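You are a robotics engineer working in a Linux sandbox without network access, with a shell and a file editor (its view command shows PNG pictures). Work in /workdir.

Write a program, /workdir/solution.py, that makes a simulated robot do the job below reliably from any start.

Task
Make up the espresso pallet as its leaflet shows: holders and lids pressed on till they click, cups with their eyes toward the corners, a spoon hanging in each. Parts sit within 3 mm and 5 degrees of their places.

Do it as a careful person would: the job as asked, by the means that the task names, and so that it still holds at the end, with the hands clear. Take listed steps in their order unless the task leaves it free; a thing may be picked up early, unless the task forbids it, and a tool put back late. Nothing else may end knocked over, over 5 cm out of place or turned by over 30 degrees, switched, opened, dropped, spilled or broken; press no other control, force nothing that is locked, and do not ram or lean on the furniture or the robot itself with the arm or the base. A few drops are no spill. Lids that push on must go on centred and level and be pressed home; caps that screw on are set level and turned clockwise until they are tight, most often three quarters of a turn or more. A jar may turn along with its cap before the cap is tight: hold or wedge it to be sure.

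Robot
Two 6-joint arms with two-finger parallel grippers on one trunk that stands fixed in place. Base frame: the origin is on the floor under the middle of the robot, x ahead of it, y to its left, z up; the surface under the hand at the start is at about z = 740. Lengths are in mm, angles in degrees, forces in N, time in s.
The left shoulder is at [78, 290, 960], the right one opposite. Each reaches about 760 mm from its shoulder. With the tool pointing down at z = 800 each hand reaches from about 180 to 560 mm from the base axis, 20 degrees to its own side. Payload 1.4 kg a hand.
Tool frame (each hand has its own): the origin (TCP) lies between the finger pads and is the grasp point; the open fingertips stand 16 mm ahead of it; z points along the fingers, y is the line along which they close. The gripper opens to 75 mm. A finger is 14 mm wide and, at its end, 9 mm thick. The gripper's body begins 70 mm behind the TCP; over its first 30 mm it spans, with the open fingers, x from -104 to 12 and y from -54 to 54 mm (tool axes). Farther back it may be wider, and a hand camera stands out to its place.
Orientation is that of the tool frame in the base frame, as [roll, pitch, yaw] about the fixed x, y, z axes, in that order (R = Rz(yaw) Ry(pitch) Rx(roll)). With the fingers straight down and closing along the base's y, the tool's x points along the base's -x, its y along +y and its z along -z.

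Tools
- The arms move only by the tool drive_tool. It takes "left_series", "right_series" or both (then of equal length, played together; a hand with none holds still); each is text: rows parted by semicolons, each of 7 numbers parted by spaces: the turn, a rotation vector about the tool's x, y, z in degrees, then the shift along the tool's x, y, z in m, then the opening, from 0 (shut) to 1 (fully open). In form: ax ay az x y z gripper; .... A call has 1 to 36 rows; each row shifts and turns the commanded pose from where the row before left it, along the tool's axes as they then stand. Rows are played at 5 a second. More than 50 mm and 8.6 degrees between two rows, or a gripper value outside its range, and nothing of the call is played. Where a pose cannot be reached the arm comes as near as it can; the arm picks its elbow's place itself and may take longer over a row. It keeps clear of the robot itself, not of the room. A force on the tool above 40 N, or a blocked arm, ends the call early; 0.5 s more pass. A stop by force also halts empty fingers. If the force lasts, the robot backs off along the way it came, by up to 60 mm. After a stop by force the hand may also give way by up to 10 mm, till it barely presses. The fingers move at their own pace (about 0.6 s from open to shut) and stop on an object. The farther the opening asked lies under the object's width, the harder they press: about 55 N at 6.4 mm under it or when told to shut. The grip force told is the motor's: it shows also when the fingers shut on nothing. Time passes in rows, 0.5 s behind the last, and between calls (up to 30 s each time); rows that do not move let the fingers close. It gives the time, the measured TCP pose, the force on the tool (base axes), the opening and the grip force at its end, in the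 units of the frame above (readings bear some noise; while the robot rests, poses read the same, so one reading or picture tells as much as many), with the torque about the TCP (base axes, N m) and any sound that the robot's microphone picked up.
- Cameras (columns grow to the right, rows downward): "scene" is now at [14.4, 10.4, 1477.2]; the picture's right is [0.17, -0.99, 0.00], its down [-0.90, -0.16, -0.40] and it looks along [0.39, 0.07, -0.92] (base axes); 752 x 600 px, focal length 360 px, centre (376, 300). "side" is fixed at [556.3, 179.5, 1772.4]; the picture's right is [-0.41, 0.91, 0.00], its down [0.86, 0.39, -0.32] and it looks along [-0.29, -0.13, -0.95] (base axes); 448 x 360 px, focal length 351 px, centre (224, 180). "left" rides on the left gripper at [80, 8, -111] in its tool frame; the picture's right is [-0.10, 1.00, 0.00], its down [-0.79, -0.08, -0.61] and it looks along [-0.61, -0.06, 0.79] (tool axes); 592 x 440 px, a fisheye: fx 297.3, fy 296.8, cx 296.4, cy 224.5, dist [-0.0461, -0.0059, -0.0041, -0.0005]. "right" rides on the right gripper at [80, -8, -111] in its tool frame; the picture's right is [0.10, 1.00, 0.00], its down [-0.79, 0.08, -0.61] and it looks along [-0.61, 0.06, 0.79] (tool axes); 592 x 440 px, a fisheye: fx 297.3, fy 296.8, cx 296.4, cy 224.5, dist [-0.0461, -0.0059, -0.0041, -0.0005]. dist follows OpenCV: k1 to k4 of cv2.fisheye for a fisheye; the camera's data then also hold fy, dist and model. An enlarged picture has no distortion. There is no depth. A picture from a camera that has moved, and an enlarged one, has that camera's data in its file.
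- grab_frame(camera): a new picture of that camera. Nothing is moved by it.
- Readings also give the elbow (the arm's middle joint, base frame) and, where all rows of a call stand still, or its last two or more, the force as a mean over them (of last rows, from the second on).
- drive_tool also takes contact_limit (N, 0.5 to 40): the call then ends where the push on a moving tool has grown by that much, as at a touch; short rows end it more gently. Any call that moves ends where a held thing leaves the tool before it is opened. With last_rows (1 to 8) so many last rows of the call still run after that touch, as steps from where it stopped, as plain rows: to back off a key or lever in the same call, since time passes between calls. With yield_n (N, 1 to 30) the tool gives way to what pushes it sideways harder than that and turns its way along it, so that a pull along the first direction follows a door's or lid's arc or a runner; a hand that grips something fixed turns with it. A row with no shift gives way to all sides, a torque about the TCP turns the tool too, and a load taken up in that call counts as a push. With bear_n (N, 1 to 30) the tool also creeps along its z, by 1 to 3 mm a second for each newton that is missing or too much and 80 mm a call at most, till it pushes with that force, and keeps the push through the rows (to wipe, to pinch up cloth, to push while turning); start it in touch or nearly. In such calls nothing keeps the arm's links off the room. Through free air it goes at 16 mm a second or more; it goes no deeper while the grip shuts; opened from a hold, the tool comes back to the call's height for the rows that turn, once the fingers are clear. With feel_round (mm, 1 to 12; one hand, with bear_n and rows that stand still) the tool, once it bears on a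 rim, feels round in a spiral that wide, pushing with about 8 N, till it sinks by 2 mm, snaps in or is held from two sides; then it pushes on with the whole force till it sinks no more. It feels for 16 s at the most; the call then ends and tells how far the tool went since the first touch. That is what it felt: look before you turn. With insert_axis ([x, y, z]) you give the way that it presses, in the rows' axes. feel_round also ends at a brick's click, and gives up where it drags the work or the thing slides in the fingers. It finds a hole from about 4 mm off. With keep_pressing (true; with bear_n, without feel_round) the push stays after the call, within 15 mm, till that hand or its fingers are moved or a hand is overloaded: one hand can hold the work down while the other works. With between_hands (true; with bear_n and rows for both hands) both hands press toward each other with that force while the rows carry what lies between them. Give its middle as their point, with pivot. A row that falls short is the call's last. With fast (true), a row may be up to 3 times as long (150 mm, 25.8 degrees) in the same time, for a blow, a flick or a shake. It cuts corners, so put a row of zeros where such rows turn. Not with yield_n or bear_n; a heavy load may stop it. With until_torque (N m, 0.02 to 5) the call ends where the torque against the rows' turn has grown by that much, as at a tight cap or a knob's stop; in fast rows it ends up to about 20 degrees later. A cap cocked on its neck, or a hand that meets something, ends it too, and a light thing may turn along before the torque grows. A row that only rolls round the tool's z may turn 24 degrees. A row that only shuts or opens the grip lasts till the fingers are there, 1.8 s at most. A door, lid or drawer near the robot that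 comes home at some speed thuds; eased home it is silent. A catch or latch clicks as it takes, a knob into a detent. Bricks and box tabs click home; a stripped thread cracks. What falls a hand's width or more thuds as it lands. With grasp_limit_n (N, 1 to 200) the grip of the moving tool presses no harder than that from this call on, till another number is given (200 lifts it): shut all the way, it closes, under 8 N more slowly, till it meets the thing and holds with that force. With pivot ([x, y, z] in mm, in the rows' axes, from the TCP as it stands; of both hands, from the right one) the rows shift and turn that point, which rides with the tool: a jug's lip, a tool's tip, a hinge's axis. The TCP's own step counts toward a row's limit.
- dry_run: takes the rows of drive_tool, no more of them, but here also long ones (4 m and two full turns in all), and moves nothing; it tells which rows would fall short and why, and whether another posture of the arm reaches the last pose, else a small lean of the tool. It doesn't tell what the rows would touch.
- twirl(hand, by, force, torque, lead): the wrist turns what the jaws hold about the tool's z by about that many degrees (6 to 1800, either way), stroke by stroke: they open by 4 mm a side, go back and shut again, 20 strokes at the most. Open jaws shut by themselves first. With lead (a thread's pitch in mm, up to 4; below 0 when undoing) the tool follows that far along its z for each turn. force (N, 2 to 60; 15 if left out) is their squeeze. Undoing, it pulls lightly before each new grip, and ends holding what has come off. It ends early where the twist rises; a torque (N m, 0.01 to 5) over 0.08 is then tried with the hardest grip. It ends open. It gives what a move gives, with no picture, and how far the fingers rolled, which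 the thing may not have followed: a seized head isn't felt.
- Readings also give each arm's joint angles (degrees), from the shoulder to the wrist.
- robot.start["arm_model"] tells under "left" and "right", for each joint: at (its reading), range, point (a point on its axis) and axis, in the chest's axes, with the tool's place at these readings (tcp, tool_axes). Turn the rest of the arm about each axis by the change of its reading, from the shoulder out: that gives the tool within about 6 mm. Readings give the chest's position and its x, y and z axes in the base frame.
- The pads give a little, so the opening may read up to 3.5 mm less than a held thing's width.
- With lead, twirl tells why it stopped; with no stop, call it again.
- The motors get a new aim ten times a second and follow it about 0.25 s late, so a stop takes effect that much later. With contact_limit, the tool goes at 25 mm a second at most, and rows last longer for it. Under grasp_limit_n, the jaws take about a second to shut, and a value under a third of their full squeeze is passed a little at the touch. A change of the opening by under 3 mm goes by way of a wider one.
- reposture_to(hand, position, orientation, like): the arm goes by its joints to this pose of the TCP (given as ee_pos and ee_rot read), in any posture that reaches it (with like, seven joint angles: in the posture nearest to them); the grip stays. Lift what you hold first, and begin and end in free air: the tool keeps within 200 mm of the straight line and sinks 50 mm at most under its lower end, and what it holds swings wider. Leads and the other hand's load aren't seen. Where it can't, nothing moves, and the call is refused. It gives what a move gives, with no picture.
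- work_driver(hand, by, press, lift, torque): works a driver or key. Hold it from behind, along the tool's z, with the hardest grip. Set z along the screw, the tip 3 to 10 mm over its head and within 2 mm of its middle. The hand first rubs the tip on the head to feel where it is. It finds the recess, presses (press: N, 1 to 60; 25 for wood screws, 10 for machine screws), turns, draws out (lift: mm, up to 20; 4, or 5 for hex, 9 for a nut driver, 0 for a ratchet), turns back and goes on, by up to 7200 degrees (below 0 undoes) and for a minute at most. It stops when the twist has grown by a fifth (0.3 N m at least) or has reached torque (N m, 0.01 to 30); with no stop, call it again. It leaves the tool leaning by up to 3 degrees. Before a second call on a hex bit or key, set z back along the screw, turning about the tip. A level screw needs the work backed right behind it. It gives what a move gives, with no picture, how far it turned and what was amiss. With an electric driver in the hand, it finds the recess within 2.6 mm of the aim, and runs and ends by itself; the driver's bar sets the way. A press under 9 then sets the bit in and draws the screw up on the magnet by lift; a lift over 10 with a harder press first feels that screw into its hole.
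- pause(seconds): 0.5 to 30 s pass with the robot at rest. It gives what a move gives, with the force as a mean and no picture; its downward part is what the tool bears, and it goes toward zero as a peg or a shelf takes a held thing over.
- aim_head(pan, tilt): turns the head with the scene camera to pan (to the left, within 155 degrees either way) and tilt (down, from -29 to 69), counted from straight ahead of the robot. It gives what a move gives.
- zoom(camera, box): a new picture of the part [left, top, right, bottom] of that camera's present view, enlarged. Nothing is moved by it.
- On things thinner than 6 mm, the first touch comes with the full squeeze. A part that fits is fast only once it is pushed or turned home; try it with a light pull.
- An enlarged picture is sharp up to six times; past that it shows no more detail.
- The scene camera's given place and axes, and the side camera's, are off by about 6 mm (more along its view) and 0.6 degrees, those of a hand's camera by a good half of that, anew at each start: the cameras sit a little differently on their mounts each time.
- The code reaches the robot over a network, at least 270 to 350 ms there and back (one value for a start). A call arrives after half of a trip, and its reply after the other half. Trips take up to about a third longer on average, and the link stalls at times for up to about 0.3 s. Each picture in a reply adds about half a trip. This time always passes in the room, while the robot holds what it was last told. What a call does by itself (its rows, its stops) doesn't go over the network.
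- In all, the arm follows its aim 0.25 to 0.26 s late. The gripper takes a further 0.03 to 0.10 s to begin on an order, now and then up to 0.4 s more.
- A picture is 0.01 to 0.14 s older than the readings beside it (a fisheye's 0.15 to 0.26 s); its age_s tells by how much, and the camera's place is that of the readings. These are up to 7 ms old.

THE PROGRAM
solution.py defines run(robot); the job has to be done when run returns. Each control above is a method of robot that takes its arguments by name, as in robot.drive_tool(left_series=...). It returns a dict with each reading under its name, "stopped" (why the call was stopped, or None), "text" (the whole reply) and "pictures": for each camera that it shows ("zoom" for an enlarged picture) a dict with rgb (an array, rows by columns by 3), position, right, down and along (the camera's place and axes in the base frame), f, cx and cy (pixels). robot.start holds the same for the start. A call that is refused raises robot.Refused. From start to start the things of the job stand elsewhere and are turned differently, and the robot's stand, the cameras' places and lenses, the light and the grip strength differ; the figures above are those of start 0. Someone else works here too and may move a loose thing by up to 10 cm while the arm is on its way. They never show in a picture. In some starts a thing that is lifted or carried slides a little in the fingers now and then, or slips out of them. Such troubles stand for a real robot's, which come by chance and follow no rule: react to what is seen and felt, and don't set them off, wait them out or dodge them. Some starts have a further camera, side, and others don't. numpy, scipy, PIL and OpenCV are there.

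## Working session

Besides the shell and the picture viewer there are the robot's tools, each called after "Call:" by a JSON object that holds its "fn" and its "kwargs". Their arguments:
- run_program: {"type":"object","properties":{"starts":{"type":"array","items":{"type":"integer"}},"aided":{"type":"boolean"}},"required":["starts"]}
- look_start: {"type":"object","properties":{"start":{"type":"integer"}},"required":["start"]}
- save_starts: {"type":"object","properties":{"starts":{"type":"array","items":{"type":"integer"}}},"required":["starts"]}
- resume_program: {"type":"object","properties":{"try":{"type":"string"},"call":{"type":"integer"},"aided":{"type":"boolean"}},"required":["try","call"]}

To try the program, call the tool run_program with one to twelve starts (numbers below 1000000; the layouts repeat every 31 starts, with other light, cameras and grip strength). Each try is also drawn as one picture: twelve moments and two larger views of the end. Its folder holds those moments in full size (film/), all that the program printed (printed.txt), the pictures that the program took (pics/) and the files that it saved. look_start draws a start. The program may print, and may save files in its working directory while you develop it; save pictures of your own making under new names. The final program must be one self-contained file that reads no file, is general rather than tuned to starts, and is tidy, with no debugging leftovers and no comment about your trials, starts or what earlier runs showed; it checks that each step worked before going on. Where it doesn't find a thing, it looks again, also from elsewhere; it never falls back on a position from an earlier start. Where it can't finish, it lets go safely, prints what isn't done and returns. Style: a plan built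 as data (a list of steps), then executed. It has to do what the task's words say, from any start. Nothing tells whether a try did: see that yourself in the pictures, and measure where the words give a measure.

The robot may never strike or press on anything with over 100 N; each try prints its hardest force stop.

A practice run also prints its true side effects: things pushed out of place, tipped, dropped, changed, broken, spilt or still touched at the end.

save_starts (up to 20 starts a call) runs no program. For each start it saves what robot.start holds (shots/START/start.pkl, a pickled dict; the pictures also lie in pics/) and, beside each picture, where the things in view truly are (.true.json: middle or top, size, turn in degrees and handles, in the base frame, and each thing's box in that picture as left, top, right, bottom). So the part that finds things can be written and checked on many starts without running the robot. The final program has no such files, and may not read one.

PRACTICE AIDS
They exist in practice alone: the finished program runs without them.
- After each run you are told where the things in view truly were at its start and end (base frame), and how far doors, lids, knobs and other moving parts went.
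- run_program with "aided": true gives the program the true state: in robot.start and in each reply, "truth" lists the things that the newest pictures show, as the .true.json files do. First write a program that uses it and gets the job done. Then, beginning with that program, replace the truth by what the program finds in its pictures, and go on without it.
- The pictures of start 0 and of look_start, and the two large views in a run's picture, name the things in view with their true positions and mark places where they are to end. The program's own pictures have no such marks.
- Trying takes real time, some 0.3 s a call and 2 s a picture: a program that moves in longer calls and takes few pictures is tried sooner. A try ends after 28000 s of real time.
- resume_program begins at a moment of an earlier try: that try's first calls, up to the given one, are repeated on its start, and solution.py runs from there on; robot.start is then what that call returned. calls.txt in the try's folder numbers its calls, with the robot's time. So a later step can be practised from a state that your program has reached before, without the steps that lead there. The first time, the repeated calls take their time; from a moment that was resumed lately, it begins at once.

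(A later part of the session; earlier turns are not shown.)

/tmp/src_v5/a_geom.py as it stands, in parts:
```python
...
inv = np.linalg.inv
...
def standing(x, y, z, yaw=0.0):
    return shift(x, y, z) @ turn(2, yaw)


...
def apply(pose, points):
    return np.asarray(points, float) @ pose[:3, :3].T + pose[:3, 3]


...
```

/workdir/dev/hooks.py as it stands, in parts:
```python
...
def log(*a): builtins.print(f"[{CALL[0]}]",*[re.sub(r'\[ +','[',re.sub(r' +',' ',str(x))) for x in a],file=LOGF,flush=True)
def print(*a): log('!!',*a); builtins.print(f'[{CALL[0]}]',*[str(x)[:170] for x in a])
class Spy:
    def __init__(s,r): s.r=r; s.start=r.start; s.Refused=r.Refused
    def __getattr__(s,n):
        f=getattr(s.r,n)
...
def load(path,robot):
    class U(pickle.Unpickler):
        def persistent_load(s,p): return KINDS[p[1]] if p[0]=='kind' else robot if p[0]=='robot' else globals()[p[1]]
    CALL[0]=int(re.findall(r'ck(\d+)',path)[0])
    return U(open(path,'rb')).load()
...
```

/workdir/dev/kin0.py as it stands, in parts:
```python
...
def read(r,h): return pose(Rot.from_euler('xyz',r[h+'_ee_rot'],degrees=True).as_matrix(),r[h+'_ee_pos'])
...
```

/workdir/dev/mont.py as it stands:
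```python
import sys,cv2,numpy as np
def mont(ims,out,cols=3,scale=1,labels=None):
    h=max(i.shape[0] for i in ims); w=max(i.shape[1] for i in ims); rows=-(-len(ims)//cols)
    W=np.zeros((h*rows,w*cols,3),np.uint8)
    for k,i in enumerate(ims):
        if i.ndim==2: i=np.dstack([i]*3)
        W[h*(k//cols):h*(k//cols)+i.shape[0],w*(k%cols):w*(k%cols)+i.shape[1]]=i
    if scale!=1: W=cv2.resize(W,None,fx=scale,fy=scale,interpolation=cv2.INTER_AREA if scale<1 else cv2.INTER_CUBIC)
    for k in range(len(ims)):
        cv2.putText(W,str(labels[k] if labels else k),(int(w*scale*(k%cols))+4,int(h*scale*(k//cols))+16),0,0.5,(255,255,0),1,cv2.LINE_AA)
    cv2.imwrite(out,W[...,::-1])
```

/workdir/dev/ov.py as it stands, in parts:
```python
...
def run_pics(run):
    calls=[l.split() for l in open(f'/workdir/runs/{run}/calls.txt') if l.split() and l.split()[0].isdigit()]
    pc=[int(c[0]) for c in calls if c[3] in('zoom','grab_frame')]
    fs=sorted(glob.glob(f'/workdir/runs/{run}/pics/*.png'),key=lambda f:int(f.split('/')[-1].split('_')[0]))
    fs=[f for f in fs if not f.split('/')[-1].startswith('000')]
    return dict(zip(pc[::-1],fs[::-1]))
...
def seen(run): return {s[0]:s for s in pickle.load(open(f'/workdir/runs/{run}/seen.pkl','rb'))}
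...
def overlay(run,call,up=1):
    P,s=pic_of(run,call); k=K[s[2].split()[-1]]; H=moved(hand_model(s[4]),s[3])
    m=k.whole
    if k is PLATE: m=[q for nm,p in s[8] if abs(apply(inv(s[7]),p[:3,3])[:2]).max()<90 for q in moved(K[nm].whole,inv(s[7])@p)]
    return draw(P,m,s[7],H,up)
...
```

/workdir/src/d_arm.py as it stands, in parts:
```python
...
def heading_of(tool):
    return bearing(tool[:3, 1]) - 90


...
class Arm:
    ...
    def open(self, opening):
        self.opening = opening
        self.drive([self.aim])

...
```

```bash
cd /workdir; export OMP_NUM_THREADS=1 OPENBLAS_NUM_THREADS=1; cat > dev/show2.py <<'E'
exec(open('/workdir/dev/ov.py').read())
r=sys.argv[1]; ims=[]; 
for a in sys.argv[2:]:
    s,c=a.split('/'); raw=c.endswith('r'); c=int(c.rstrip('r')); run=f'{r}_start{s}'
    ims.append(cv2.imread(run_pics(run)[c])[:,:,::-1] if raw else overlay(run,c))
mont(ims,'/tmp/m.png',3,0.95,sys.argv[2:])
E
grep -n "def mont" -A8 dev/lib.py; python3 dev/show2.py 020 63/747r 63/747 63/791r 64/929r 37/520r 37/599r
```

```text
(no output)
```

View /tmp/m.png

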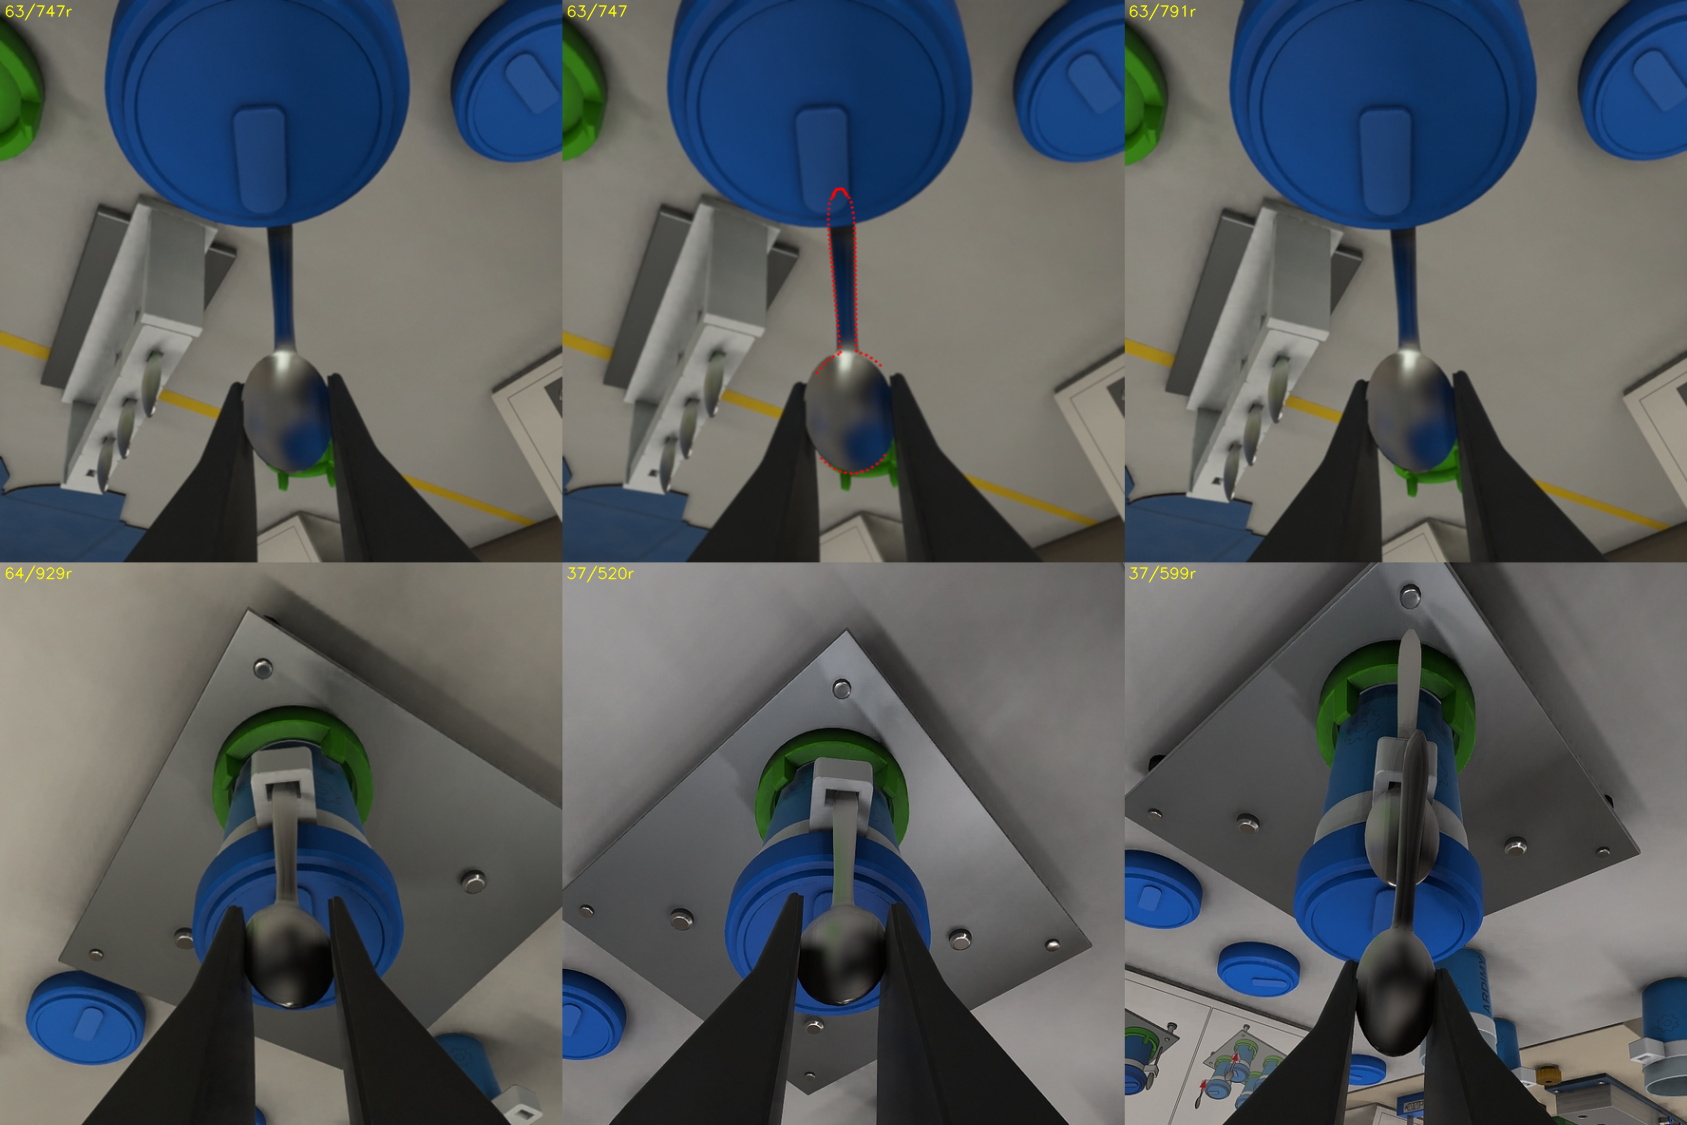

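```bash
cd /workdir; f(){ awk -v a=$2 -v b=$3 '{n=substr($1,2,length($1)-2)+0} n>=a&&n<=b' runs/020_start$1/log.txt | grep -v 'refit plate' | cut -c1-150; echo; }; f 63 1198 1213; f 64 334 345; f 63 1352 1364; f 70 735 760;  for d in runs/01[2-9]*; do grep -hE '====.*spoon.*base cup|survey >>>> spoon' $d/log.txt 2>/dev/null | grep -A1 -E 'drop (1[0-9]|2[0-9]|[5-9])' | sed -E 's/.*(drop [0-9.]+).*/\1/; s/.*truth \[\(\[.*\], (.*)\)\].*/ T \1/' | tr '\n' ' ' ; done | cut -c1-1500
```

```text
[1198] refit cup True [449.9 28.2 774.1] y-50.4 t0.7 d[-0. -0. 0. -0.] 0.86/114 0.00/0 0.79/153
[1199] refit spoon True [474.5 -1.2 851.8] y130.1 t5.7 d[0.8 -0.1 0.3 0.2] 0.81/29 0.80/28
[1203] refit cup True [449.5 28. 773.9] y-50.5 t0.8 d[-0. -0. 0.1 -0. ] 0.86/108 0.00/0 0.79/144
[1204] refit spoon True [474.1 -1.4 851.4] y130.2 t5.7 d[-0. 0. -0.4 0.2] 0.94/31 1.00/33
[1206]  drive {'grasp_limit_n': 12} F [3.4, -1.5, -0.3] z 862.9 w 18.1  
[1208] stays cup False 0.13/16
[1209]  drive {'contact_limit': 20} F [0.8, -0.4, 1.9] z 866.6 w 18.1  
[1210] PRE [2.8 -0. 3.1 7.6 -1.6 -179.5] w 18.1 [('cup', [459.0, 34.0, 811.0], -48.0, 0), ('oon', [480.0, 11.0, 827.0], -48.0, 5), ('oon', [445.0, -14
[1212] !! trouble the spoon does not come out of the cup

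[335] refit cup True [385.2 62.3 775.1] y-136.3 t0.8 d[0.1 -0. -0. -0. ] 0.78/53 0.92/46 0.77/177
[336] refit spoon True [356.7 36.6 851.8] y43.6 t7.2 d[0.3 0.2 -0.2 0. ] 0.92/77 0.92/77
[338]  drive {'grasp_limit_n': 12} F [-0.1, 1.0, 0.4] z 862.5 w 17.8  
[340] stays cup False 0.23/21
[341]  drive {'contact_limit': 20} F [-1.1, -0.5, 0.9] z 864.1 w 17.8  
[342] PRE [0.1 1.3 0.8 11.2 -3.3 179.3] w 17.8 [('cup', [369.0, 61.0, 811.0], -136.0, 0), ('oon', [348.0, 40.0, 825.0], -136.0, 7)]
[344] !! trouble the spoon does not come out of the cup

[1354] refit cup True [451.1 29.5 774.8] y-54.6 t0.8 d[-0. -0.1 -0. -0. ] 0.94/106 0.00/0 0.72/152
[1355] refit spoon True [473.3 -1.7 851.8] y122.3 t1.2 d[-0.1 -0.2 0.1 0. ] 0.97/35 1.00/36
[1356] settle n1 miss [3.1 -0.4 2.5 -0.7 -0.6 0. ] 
[1359] refit cup True [450.6 29.1 775. ] y-54.8 t0.6 d[0.1 -0. -0. -0. ] 0.99/122 0.00/0 0.78/150
[1360] refit spoon True [472.4 -1.7 852.1] y122.2 t1.2 d[-0.1 0.3 0. 0. ] 0.91/31 1.00/35
[1362]  drive {'grasp_limit_n': 12} F [1.6, -1.2, 0.3] z 863.5 w 18.2  
[1363]  drive  F [2.8, -2.0, -2.4] z 932.0 w 18.2  ['left hand out of reach, approached as far as the arm can: row 8 (row 8: joint 4 at its end (1 is 
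[1363] !! trouble the left arm was stopped: out of reach

[737] refit cup True [367.2 104.6 773.3] y134.9 t0.2 d[-0. 0. -0.1 0.1] 0.99/74 0.91/85 0.94/175
[738] sight_load spoon w18.4 t0.5 d[0. 0. 0. -0. 0.1 0. ] 0.71/65 0.61/52 0.81/79 0.91/86
[741] refit cup True [367.5 104.2 773.6] y134.8 t0.2 d[0. 0. -0.1 0. ] 0.97/73 0.89/83 0.93/174
[742] sight_load spoon w18.4 t0.1 d[0. -0. -0. -0. 0.2 -0. ] 0.72/68 0.62/53 0.77/75 0.93/87
[743] line_up n17 (0, 0) [-0.8 0. 59.3 0.1 0.1 -0.1] 
[747] lower [-0.5 0. 53.3 0. 0.2 -0.2] 
[748] strays 3.9 0.92/49
[748] seat spoon False n5 
[751] refit cup True [367.4 104.4 774.4] y135.1 t0.4 d[0.3 0.1 -0.1 0.2] 0.97/74 0.89/86 0.93/183
[752] sight_load spoon w18.4 t1.7 d[-0.5 -0.1 0.6 -0. 1.7 -0. ] 0.73/73 0.74/48 0.71/67 0.90/85
[755] refit cup True [368.5 105.8 773.7] y135.4 t0.3 d[0.1 -0.1 -0.1 -0. ] 0.94/72 0.88/82 0.92/168
[756] sight_load spoon w18.4 t0.6 d[0. 0. 0. -0. 0. 0.] 0.74/52 0.72/73 0.73/69 0.85/80
[759] refit cup True [368.9 105.5 773.4] y135.5 t0.2 d[0. -0.1 -0.1 -0. ] 0.92/72 0.89/85 0.92/181
[760] sight_load spoon w18.4 t0.3 d[-0. -0. 0. 0. -0.1 0. ] 0.73/69 0.59/51 0.73/76 0.88/83

drop 9 drop 22 drop 22 drop 9 drop 9 drop 16 drop 16 drop 1 drop 9 drop 9 drop 16 drop 16 drop 16 drop 29 drop 0 drop 15 drop 15 drop 8 drop 15 drop 0 drop 15 drop 29 drop 15 drop 15 drop 15 drop 15 drop 29 drop 29 [714] choose ==== move left spoon [603.4 -71. ] h0 p53 -> [350.8 179. 849.3] H-180 base cup drop -2 cost 10.3 t1545.3 cpu264  -- drop 29 [863] choose ==== move right spoon [605.8 -141.2] h0 p38 -> [355.4 57.5 849.5] H180 base cup drop -2 cost 7.5 t1861.1 cpu294  drop 15  T 145.0, 4 -- drop 15 [1131] choose ==== move left spoon [192.1 105.9] h0 p-0 -> [332.2 121.1 850.2] H180 base cup drop -2 cost 9.5 t2296.6 cpu346  -- drop 15 
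```

```bash
cd /workdir; export OMP_NUM_THREADS=1 OPENBLAS_NUM_THREADS=1; grep -E 'stays' runs/020_start6[34]/log.txt | grep False; python3 - <<'E'
import re
for s in (63,64):
    for l in open(f'/workdir/runs/020_start{s}/log.txt'):
        if 'stays' in l and 'False' in l: print(s,l[:8])
E
python3 dev/show2.py 020 63/1209r 63/1257r 64/341r 63/753r 64/935r 37/532r
```

```text
runs/020_start63/log.txt:[1208] stays cup False 0.13/16
runs/020_start63/log.txt:[1256] stays cup False 0.09/8
runs/020_start64/log.txt:[340] stays cup False 0.23/21
63 [1208] s
63 [1256] s
64 [340] stTraceback (most recent call last):
  File "/workdir/dev/show2.py", line 5, in <module>
    ims.append(cv2.imread(run_pics(run)[c])[:,:,::-1] if raw else overlay(run,c))
                          ~~~~~~~~~~~~~^^^
KeyError: 1209
```

```bash
cd /workdir; export OMP_NUM_THREADS=1 OPENBLAS_NUM_THREADS=1; python3 dev/show2.py 020 63/1208r 63/1256r 64/340r 63/753r 64/935r 37/532r
```

```text
(no output)
```

View /tmp/m.png

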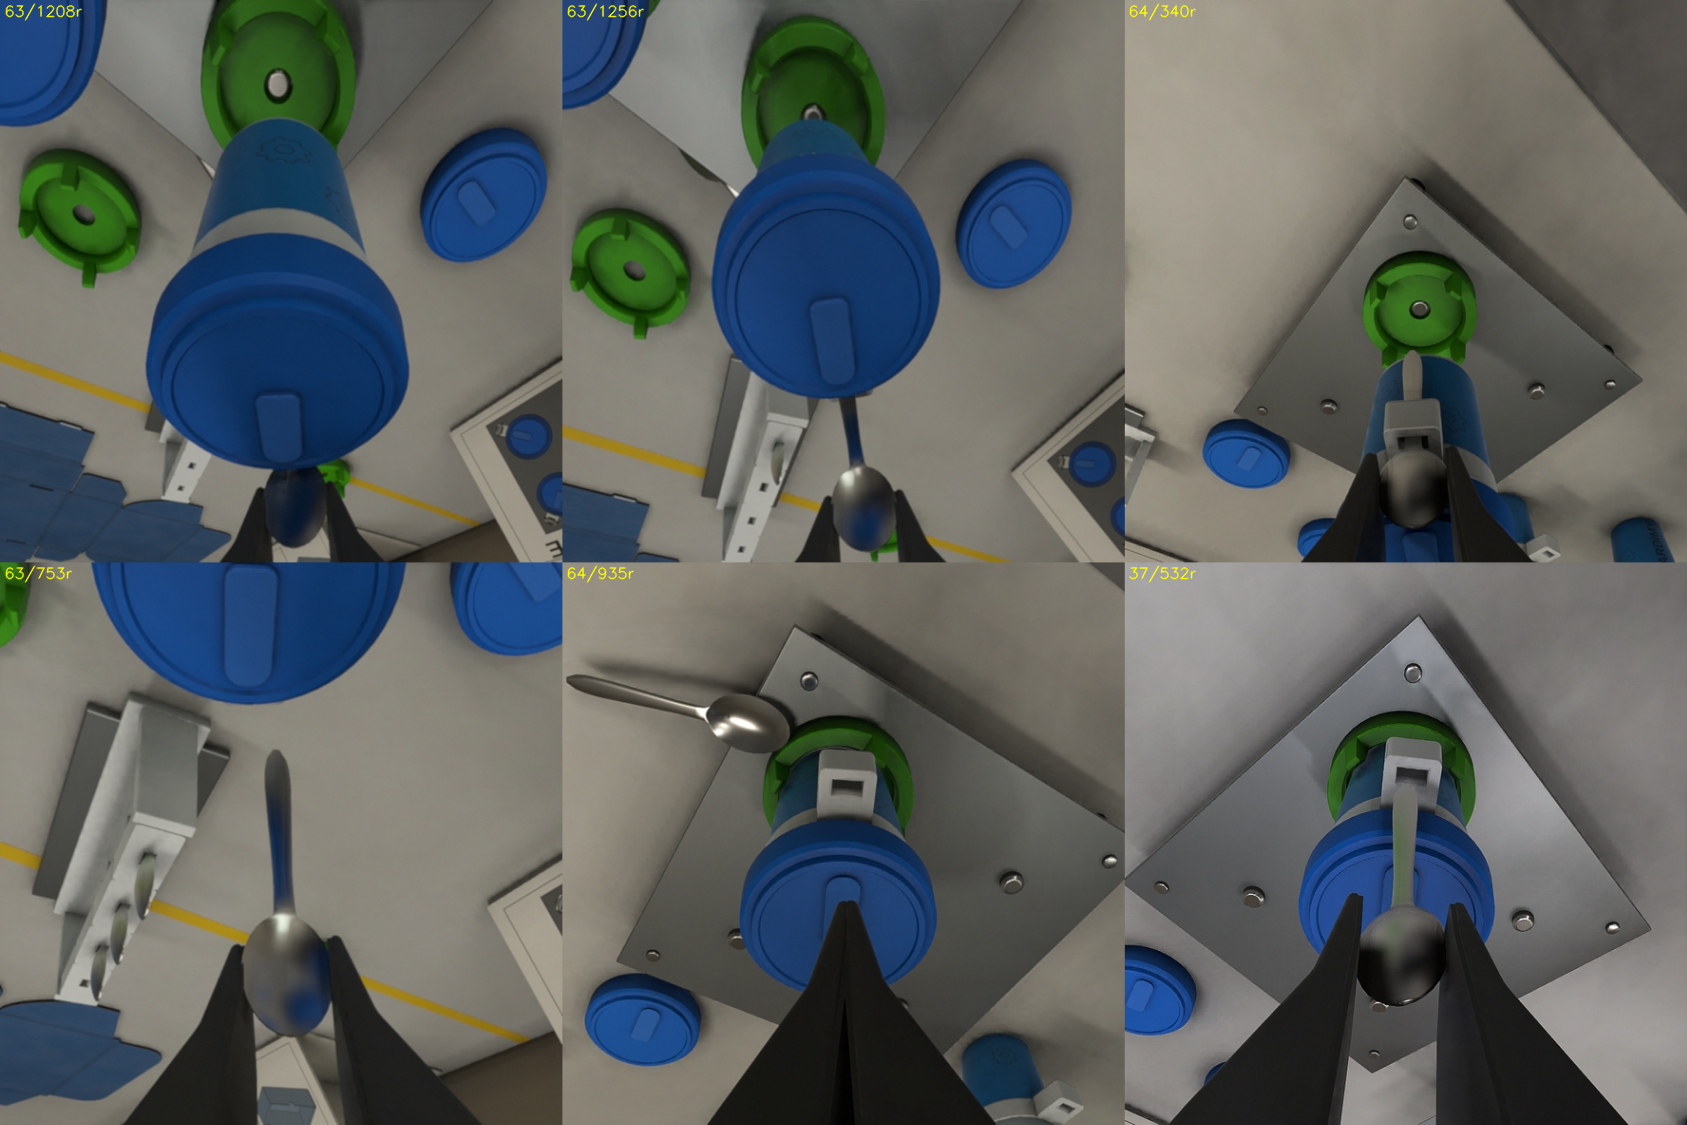

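```bash
cd /workdir; export OMP_NUM_THREADS=1 OPENBLAS_NUM_THREADS=1; cat > /tmp/pad.py <<'E'
exec(open('/workdir/dev/ov.py').read())
import sys
for run in sys.argv[1:]:
    S=pickle.load(open(f'/workdir/runs/{run}/seen.pkl','rb')); hold=[]; out=[]
    def flush():
        if hold:
            o=[apply(inv(s[3]),s[7][:3,3]) for s in hold]; w=[s[4] for s in hold]
            m=np.median(o[-3:],0)
            out.append(f'{hold[0][0]}:x{o[0][0]:.1f}>{m[0]:.1f} z{o[0][2]:.1f}>{m[2]:.1f} w{w[0]:.1f}>{w[-1]:.1f}')
        hold.clear()
    for s in S:
        if s[2]=='load spoon': hold.append(s)
        elif s[2]=='spoon': flush()
    flush(); print(run,' | '.join(out))
E
python3 /tmp/pad.py 020_start63 020_start64 020_start70 020_start37 019_start11 019_start31 019_start36 019_start2 2>&1 | cut -c1-1100; ls runs | tail -8
```

```text
020_start63 508:x-2.2>-2.2 z10.2>10.2 w18.1>18.1 | 560:x-2.8>-2.8 z10.4>10.5 w17.7>17.7 | 611:x3.3>3.3 z11.4>11.4 w18.0>18.0 | 666:x3.2>3.2 z10.3>10.3 w17.6>17.6 | 720:x2.5>3.8 z10.2>8.1 w17.6>17.7 | 874:x-3.3>-3.3 z8.9>8.9 w17.9>17.9 | 929:x3.1>3.2 z11.1>11.2 w17.9>17.9 | 983:x-3.4>-3.4 z10.0>9.9 w17.7>17.7 | 1039:x-3.3>-3.3 z9.3>9.3 w18.2>18.2 | 1092:x-3.8>-3.8 z9.6>9.7 w17.9>17.9 | 1151:x-3.2>-3.2 z9.4>9.4 w18.2>18.2 | 1306:x4.6>4.5 z9.7>9.8 w17.8>17.8 | 1367:x3.7>3.8 z10.2>10.1 w18.2>18.2 | 1438:x-1.8>-1.8 z9.1>9.1 w17.8>17.8 | 1489:x-3.5>-3.5 z9.7>9.7 w18.1>18.1
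020_start64 279:x3.5>3.5 z10.7>10.6 w18.0>18.0 | 366:x-2.0>-2.0 z10.5>10.5 w18.2>18.2 | 417:x-2.0>-1.9 z10.9>10.9 w18.0>18.0 | 467:x-2.3>-2.3 z11.9>11.9 w18.0>18.0 | 523:x2.5>2.5 z9.2>9.2 w18.0>18.0 | 584:x-2.2>-2.2 z10.6>10.6 w17.9>17.9 | 634:x-2.5>-2.5 z10.5>10.5 w17.9>17.9 | 684:x-2.7>-2.7 z12.0>12.0 w18.0>18.0 | 734:x-2.6>-2.6 z10.8>10.8 w17.9>17.9 | 785:x-2.6>-2.6 z11.8>11.8 w17.8>17.8 | 837:x1.8>1.9 z9.9>9.9 w18.0>18.0 | 899:x-2.3>-0.6 z10.9>9.8 w17.8>17.1 | 983:x3.1>3.0 z9.5>9.7 w17.9>17.9 | 1044:x-2.1>-2.2 z10.4>10.4 w18.0>18.0 | 1096:x-2.7>-2.8 z10.8>10.8 w17.7>17.7 | 1151:x-2.9>-2.9 z11.3>11.3 w18.1>18.1
020_start70 304:x4.1>4.1 z10.3>10.3 w17.9>17.9 | 355:x-2.4>-2.4 z10.9>10.9 w17.9>17.9 | 410:x-2.3>-2.3 z10.6>10.6 w17.9>17.9 | 462:x-2.3>-2.3 z10.9>11.0 w17.7>17.7 | 516:x-2.4>-2.4 z11.1>11.1 w18.2>18.2 | 568:x-2.7>-2.7 z11.5>11.6 w18.1>18.1 | 618:x-2.7>-2.8 z10.4>10.4 w18.1>18.1 | 670:x-3.0>-3.1 z9.4>9.4 w17.8>17.8 | 724:x-3.3>-3.7 z10.5>11.2 w18.4>18.4 | 804:x-3.2>-3.2 z11.3>11.3 w18.1>18.1 | 857:x-4.3>-4.4 z10.0>10.1 w17.9>17.9 | 910:x-2.8>-2.9 z10.3>10.4 w17.9>17.9 | 964:x-3.1>-3.2 z9.7>9.8 w18.1>18.1 | 1018:x-2.3>-2.3 z10.1>10.1 w18.1>18.1 | 1072:x-2.3>-2.3 z11.0>11.1 w18.2>18.2 | 1125:x-3.2>-3.3 z11.3>11.3 w18.0>18.0 | 1178:x-2.1>-2.2 z10.8>10.8 w18.2>18.2
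020_start37 172:x-0.6>-3.2 z5.5>9.2 w18.0>18.0 | 233:x-1.7>-1.8 z10.5>10.5 w18.1>18.1 | 284:x-2.8>-2.8 z11.1>11.1 w18.3>18.3 | 335:x-3.1>-2.1 z11.6>10.4 w18.3>18.3 | 386:x-3.1>-3.1 z10.3>10.3 w17.9>17.9 | 438:x-3.2>-3.2 z11.1>11.1 w17.9>17.9 | 495:x-2.5>-2.6 z10.4>10.6 w17.9>17.8 | 573:x3.4>3.1 z9.5>10.3 w18.1>17.6 | 698:x-3.0>-6.9 z9.5>14.0 w18.0>17.3 | 828:x-3.3>-3.5 z9.2>8.7 w18.2>17.8 | 967:x-1.8>-0.8 z8.3>7.3 w18.2>17.2
019_start11 
019_start31 742:x3.7>3.7 z11.5>11.4 w16.5>16.5 | 804:x2.8>2.6 z11.6>12.5 w16.6>16.6 | 854:x-3.0>-3.0 z9.9>9.8 w16.7>16.7 | 907:x2.2>2.2 z11.0>11.0 w0.0>0.0 | 950:x5.7>5.3 z15.8>8.8 w16.8>16.8 | 1031:x-1.7>-1.7 z14.7>14.7 w17.3>17.3 | 1077:x-2.9>-3.2 z12.2>12.7 w16.7>16.7 | 1195:x-2.9>-3.0 z11.5>11.5 w16.8>16.8 | 1275:x-3.3>-3.4 z12.3>12.3 w16.5>16.5 | 1354:x-6.2>-6.2 z9.1>9.1 w17.0>17.0
019_start36 
019_start2 451:x1.3>8.0 z3.4>7.9 w17.1>17.1 | 513:x4.4>4.3 z10.8>11.0 w17.2>17.2 | 623:x3.5>3.4 z12.0>12.1 w17.0>17.1 | 734:x-4.8>-4.8 z12.1>12.1 w17.0>17.0 | 797:x5.0>5.0 z12.7>12.7 w17.4>17.4 | 883:x-1.8>-1.8 z10.6>10.6 w16.7>16.7 | 942:x2.3>2.3 z10.4>10.4 w16.6>16.6 | 1004:x-3.2>-3.2 z11.4>11.4 w16.8>16.8 | 1059:x-2.3>-2.4 z10.8>10.8 w16.6>16.6 | 1152:x2.4>2.3 z11.0>10.9 w16.8>16.8 | 1215:x2.5>2.5 z11.7>11.7 w16.9>16.9 | 1275:x2.2>2.2 z11.3>11.3 w16.7>16.7 | 1345:x-2.0>-2.0 z11.6>11.6 w16.4>16.4 | 1397:x-2.9>-2.9 z11.8>11.8 w16.6>16.6 | 1449:x-2.3>-2.4 z11.0>11.0 w16.8>16.8 | 1502:x-3.4>-3.4 z11.4>11.4 w16.4>16.4
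019_start11
019_start2
019_start31
019_start36
020_start37
020_start63
020_start64
020_start70
```

```bash
cd /workdir; export OMP_NUM_THREADS=1 OPENBLAS_NUM_THREADS=1; cat > /tmp/dev.py <<'E'
exec(open('/workdir/dev/lib.py').read())
np.set_printoptions(precision=1,suppress=True,linewidth=250)
A=[]
for s in (63,64,70,37):
    L=open(f'/workdir/runs/020_start{s}/log.txt').read()
    ends=[int(a) for a in re.findall(r'\[(\d+)\] line_up n\d+ \([-0-9., ]*\) \[\S+ \S+ (?:5|6)\d',L)]
    DR={d[0]:d for d in pickle.load(open(f'/workdir/runs/020_start{s}/drives.pkl','rb'))}
    for e in ends:
        if e not in DR: continue
        d0=DR[e]; hd=standing(0,0,0,heading_of(d0[3])); row=[]
        for c in range(e+1,e+28):
            if c not in DR: continue
            d=DR[c]; dz=d[2][2,3]-d0[2][2,3]
            if dz<-50 or (row and dz>row[-1][0]+.5): break
            # error of the point that is at the mouth's level
            p=apply(inv(d0[3]),d0[3][:3,3]+[0,0,-min(75,80+dz)])
            err=apply(inv(hd),apply(d[3],p)-apply(d[2]@inv(d0[4]),p))
            row.append((dz,*err,d[5][2]))
        A.append((s,e,np.array(row)))
small=np.vstack([r[r[:,0]>-17] for s,e,r in A if len(r)]); big=np.vstack([r[r[:,0]<-20] for s,e,r in A if len(r)])
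for x in (small,big): print(len(x),np.median(x,0),1.5*np.median(abs(x-np.median(x,0)),0))
for s,e,r in A:
    if (s,e) in ((63,730),(64,913),(63,762),(70,743)) or e%9==0: print(s,e,' '.join(f'{a:.0f}:({b:.1f},{c:.1f},{d:.1f})' for a,b,c,d,f in r))
E
python3 /tmp/dev.py
```

```text
634 [-8.2 -0.   0.1  0.4  1.1] [4.6 0.6 0.5 0.7 0.8]
126 [-39.4  -0.    0.1   0.5   1.4] [12.6  0.6  0.6  0.6  0.7]
63 621 -2:(0.4,-0.5,0.8) -3:(-1.0,-0.3,0.1) -5:(-0.7,-1.0,0.1) -7:(-0.3,-0.5,1.5) -8:(-0.7,-0.4,0.6) -9:(-1.0,-0.9,0.5) -11:(-1.2,-0.4,0.7) -13:(-0.8,-0.7,0.0) -14:(0.5,-0.2,1.7) -15:(-0.6,-0.2,0.5) -28:(-0.5,-0.1,0.4) -41:(-0.9,0.6,2.4)
63 730 -2:(-0.2,0.5,0.7) -3:(-0.2,0.5,0.5) -5:(0.1,0.3,1.8) -7:(0.2,-0.3,1.3) -8:(1.5,-0.3,2.5) -10:(0.4,0.0,2.1) -11:(1.0,-0.0,2.5) -12:(-0.1,-0.4,0.7) -14:(0.0,-0.1,1.1) -15:(0.3,-0.1,1.8) -28:(8.8,-0.1,6.8)
63 762 -2:(0.3,-0.1,0.8) -3:(0.6,0.3,1.6) -5:(-0.6,-0.1,0.3) -7:(-0.6,-0.1,0.9) -8:(-0.8,0.3,1.0) -10:(0.7,0.5,1.2)
64 297 -2:(-0.0,0.5,0.8) -3:(0.1,-0.1,0.7) -5:(-0.5,0.2,0.8) -7:(-0.1,-0.5,0.6) -8:(-0.1,-0.5,1.3) -8:(0.3,-0.4,1.1) -10:(0.3,-0.1,1.1) -11:(0.2,0.6,0.9) -13:(0.5,0.2,0.8) -14:(-0.1,-0.1,1.5) -15:(0.2,0.0,0.8) -28:(0.1,-0.3,1.5) -41:(0.7,-0.4,0.9)
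64 594 -2:(-0.3,0.4,0.6) -3:(0.2,0.4,0.5) -5:(0.2,0.9,0.1) -7:(0.0,0.8,0.8) -8:(0.1,0.7,0.9) -10:(0.2,0.7,0.6) -11:(0.0,0.8,0.6) -13:(-0.8,0.9,1.0) -15:(-0.4,0.7,0.6) -28:(-0.6,0.5,0.6) -41:(-0.1,0.4,0.8) -48:(-0.5,0.1,1.1)
64 693 -2:(-0.4,0.9,0.4) -3:(-0.3,0.4,1.0) -5:(-0.3,0.7,-0.0) -7:(-0.3,1.1,-0.3) -8:(-0.4,1.1,-0.3) -10:(-0.1,0.9,-0.0) -12:(0.1,0.5,0.2) -14:(0.0,1.0,0.2) -27:(-0.2,1.4,0.8) -40:(-0.1,1.8,-0.0)
64 855 -2:(0.2,0.1,-0.4) -3:(-0.2,0.2,0.1) -5:(0.1,0.9,0.5) -7:(-0.2,0.8,-0.0) -8:(-0.4,0.2,-0.2) -10:(-0.3,-0.1,-0.0) -12:(0.1,0.7,0.7) -14:(0.4,0.8,1.3) -15:(0.5,0.4,0.4) -28:(0.3,-0.1,0.9) -41:(-0.0,-0.1,0.7)
64 913 -2:(-0.2,0.1,0.7) -3:(-0.1,0.4,1.2) -5:(0.3,-0.2,0.9) -7:(0.5,-0.3,1.8) -8:(0.6,0.0,1.8) -10:(0.5,0.4,0.6) -11:(0.1,0.6,0.9) -13:(-0.2,0.5,0.3) -14:(0.5,0.6,0.6) -27:(-4.2,4.1,3.9)
64 1053 -2:(0.4,-0.4,-0.2) -3:(0.6,0.0,-0.3) -5:(-0.2,0.1,0.2) -7:(0.4,0.2,0.8) -8:(0.6,-0.2,0.7) -10:(0.9,0.1,0.1) -11:(0.4,-0.0,-0.2) -12:(0.7,0.7,-0.1) -14:(0.7,0.4,0.5) -27:(0.3,0.9,0.2) -40:(0.9,1.1,-0.3) -47:(0.9,1.0,0.7) -48:(0.7,0.6,0.4)
70 369 -2:(0.9,-0.0,0.6) -3:(1.4,0.3,0.8) -5:(0.6,0.1,0.3) -7:(0.2,-0.0,-0.0) -8:(0.3,-0.6,0.3) -10:(0.9,0.1,-0.2) -12:(0.5,0.2,0.6) -14:(0.9,0.6,-0.0) -27:(-0.2,0.4,0.4) -40:(0.0,0.5,0.5)
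70 743 -2:(0.2,-0.2,-0.3) -3:(1.2,0.1,-0.1) -5:(1.4,0.1,-0.4) -7:(-0.5,0.1,0.0)
37 396 -2:(-0.6,-0.2,0.0) -3:(-0.4,-0.1,-0.4) -5:(-1.5,-0.5,0.0) -7:(-0.9,0.1,0.3) -8:(-0.9,0.3,-0.5) -8:(-0.6,0.8,-0.4) -10:(-0.6,0.7,-0.6) -12:(-0.6,0.7,0.0) -13:(-1.2,0.8,0.1) -26:(-0.4,0.1,0.5) -39:(0.1,1.0,-0.0)
37 504 -2:(-0.9,0.5,0.3) -3:(-1.3,0.2,0.3) -5:(-0.6,-0.2,0.6) -7:(-0.1,0.3,1.1) -8:(-0.9,0.7,0.8) -10:(-0.9,0.8,0.2) -11:(-0.5,0.7,1.1) -12:(0.2,0.3,0.3) -14:(-0.4,-0.4,0.1)
```

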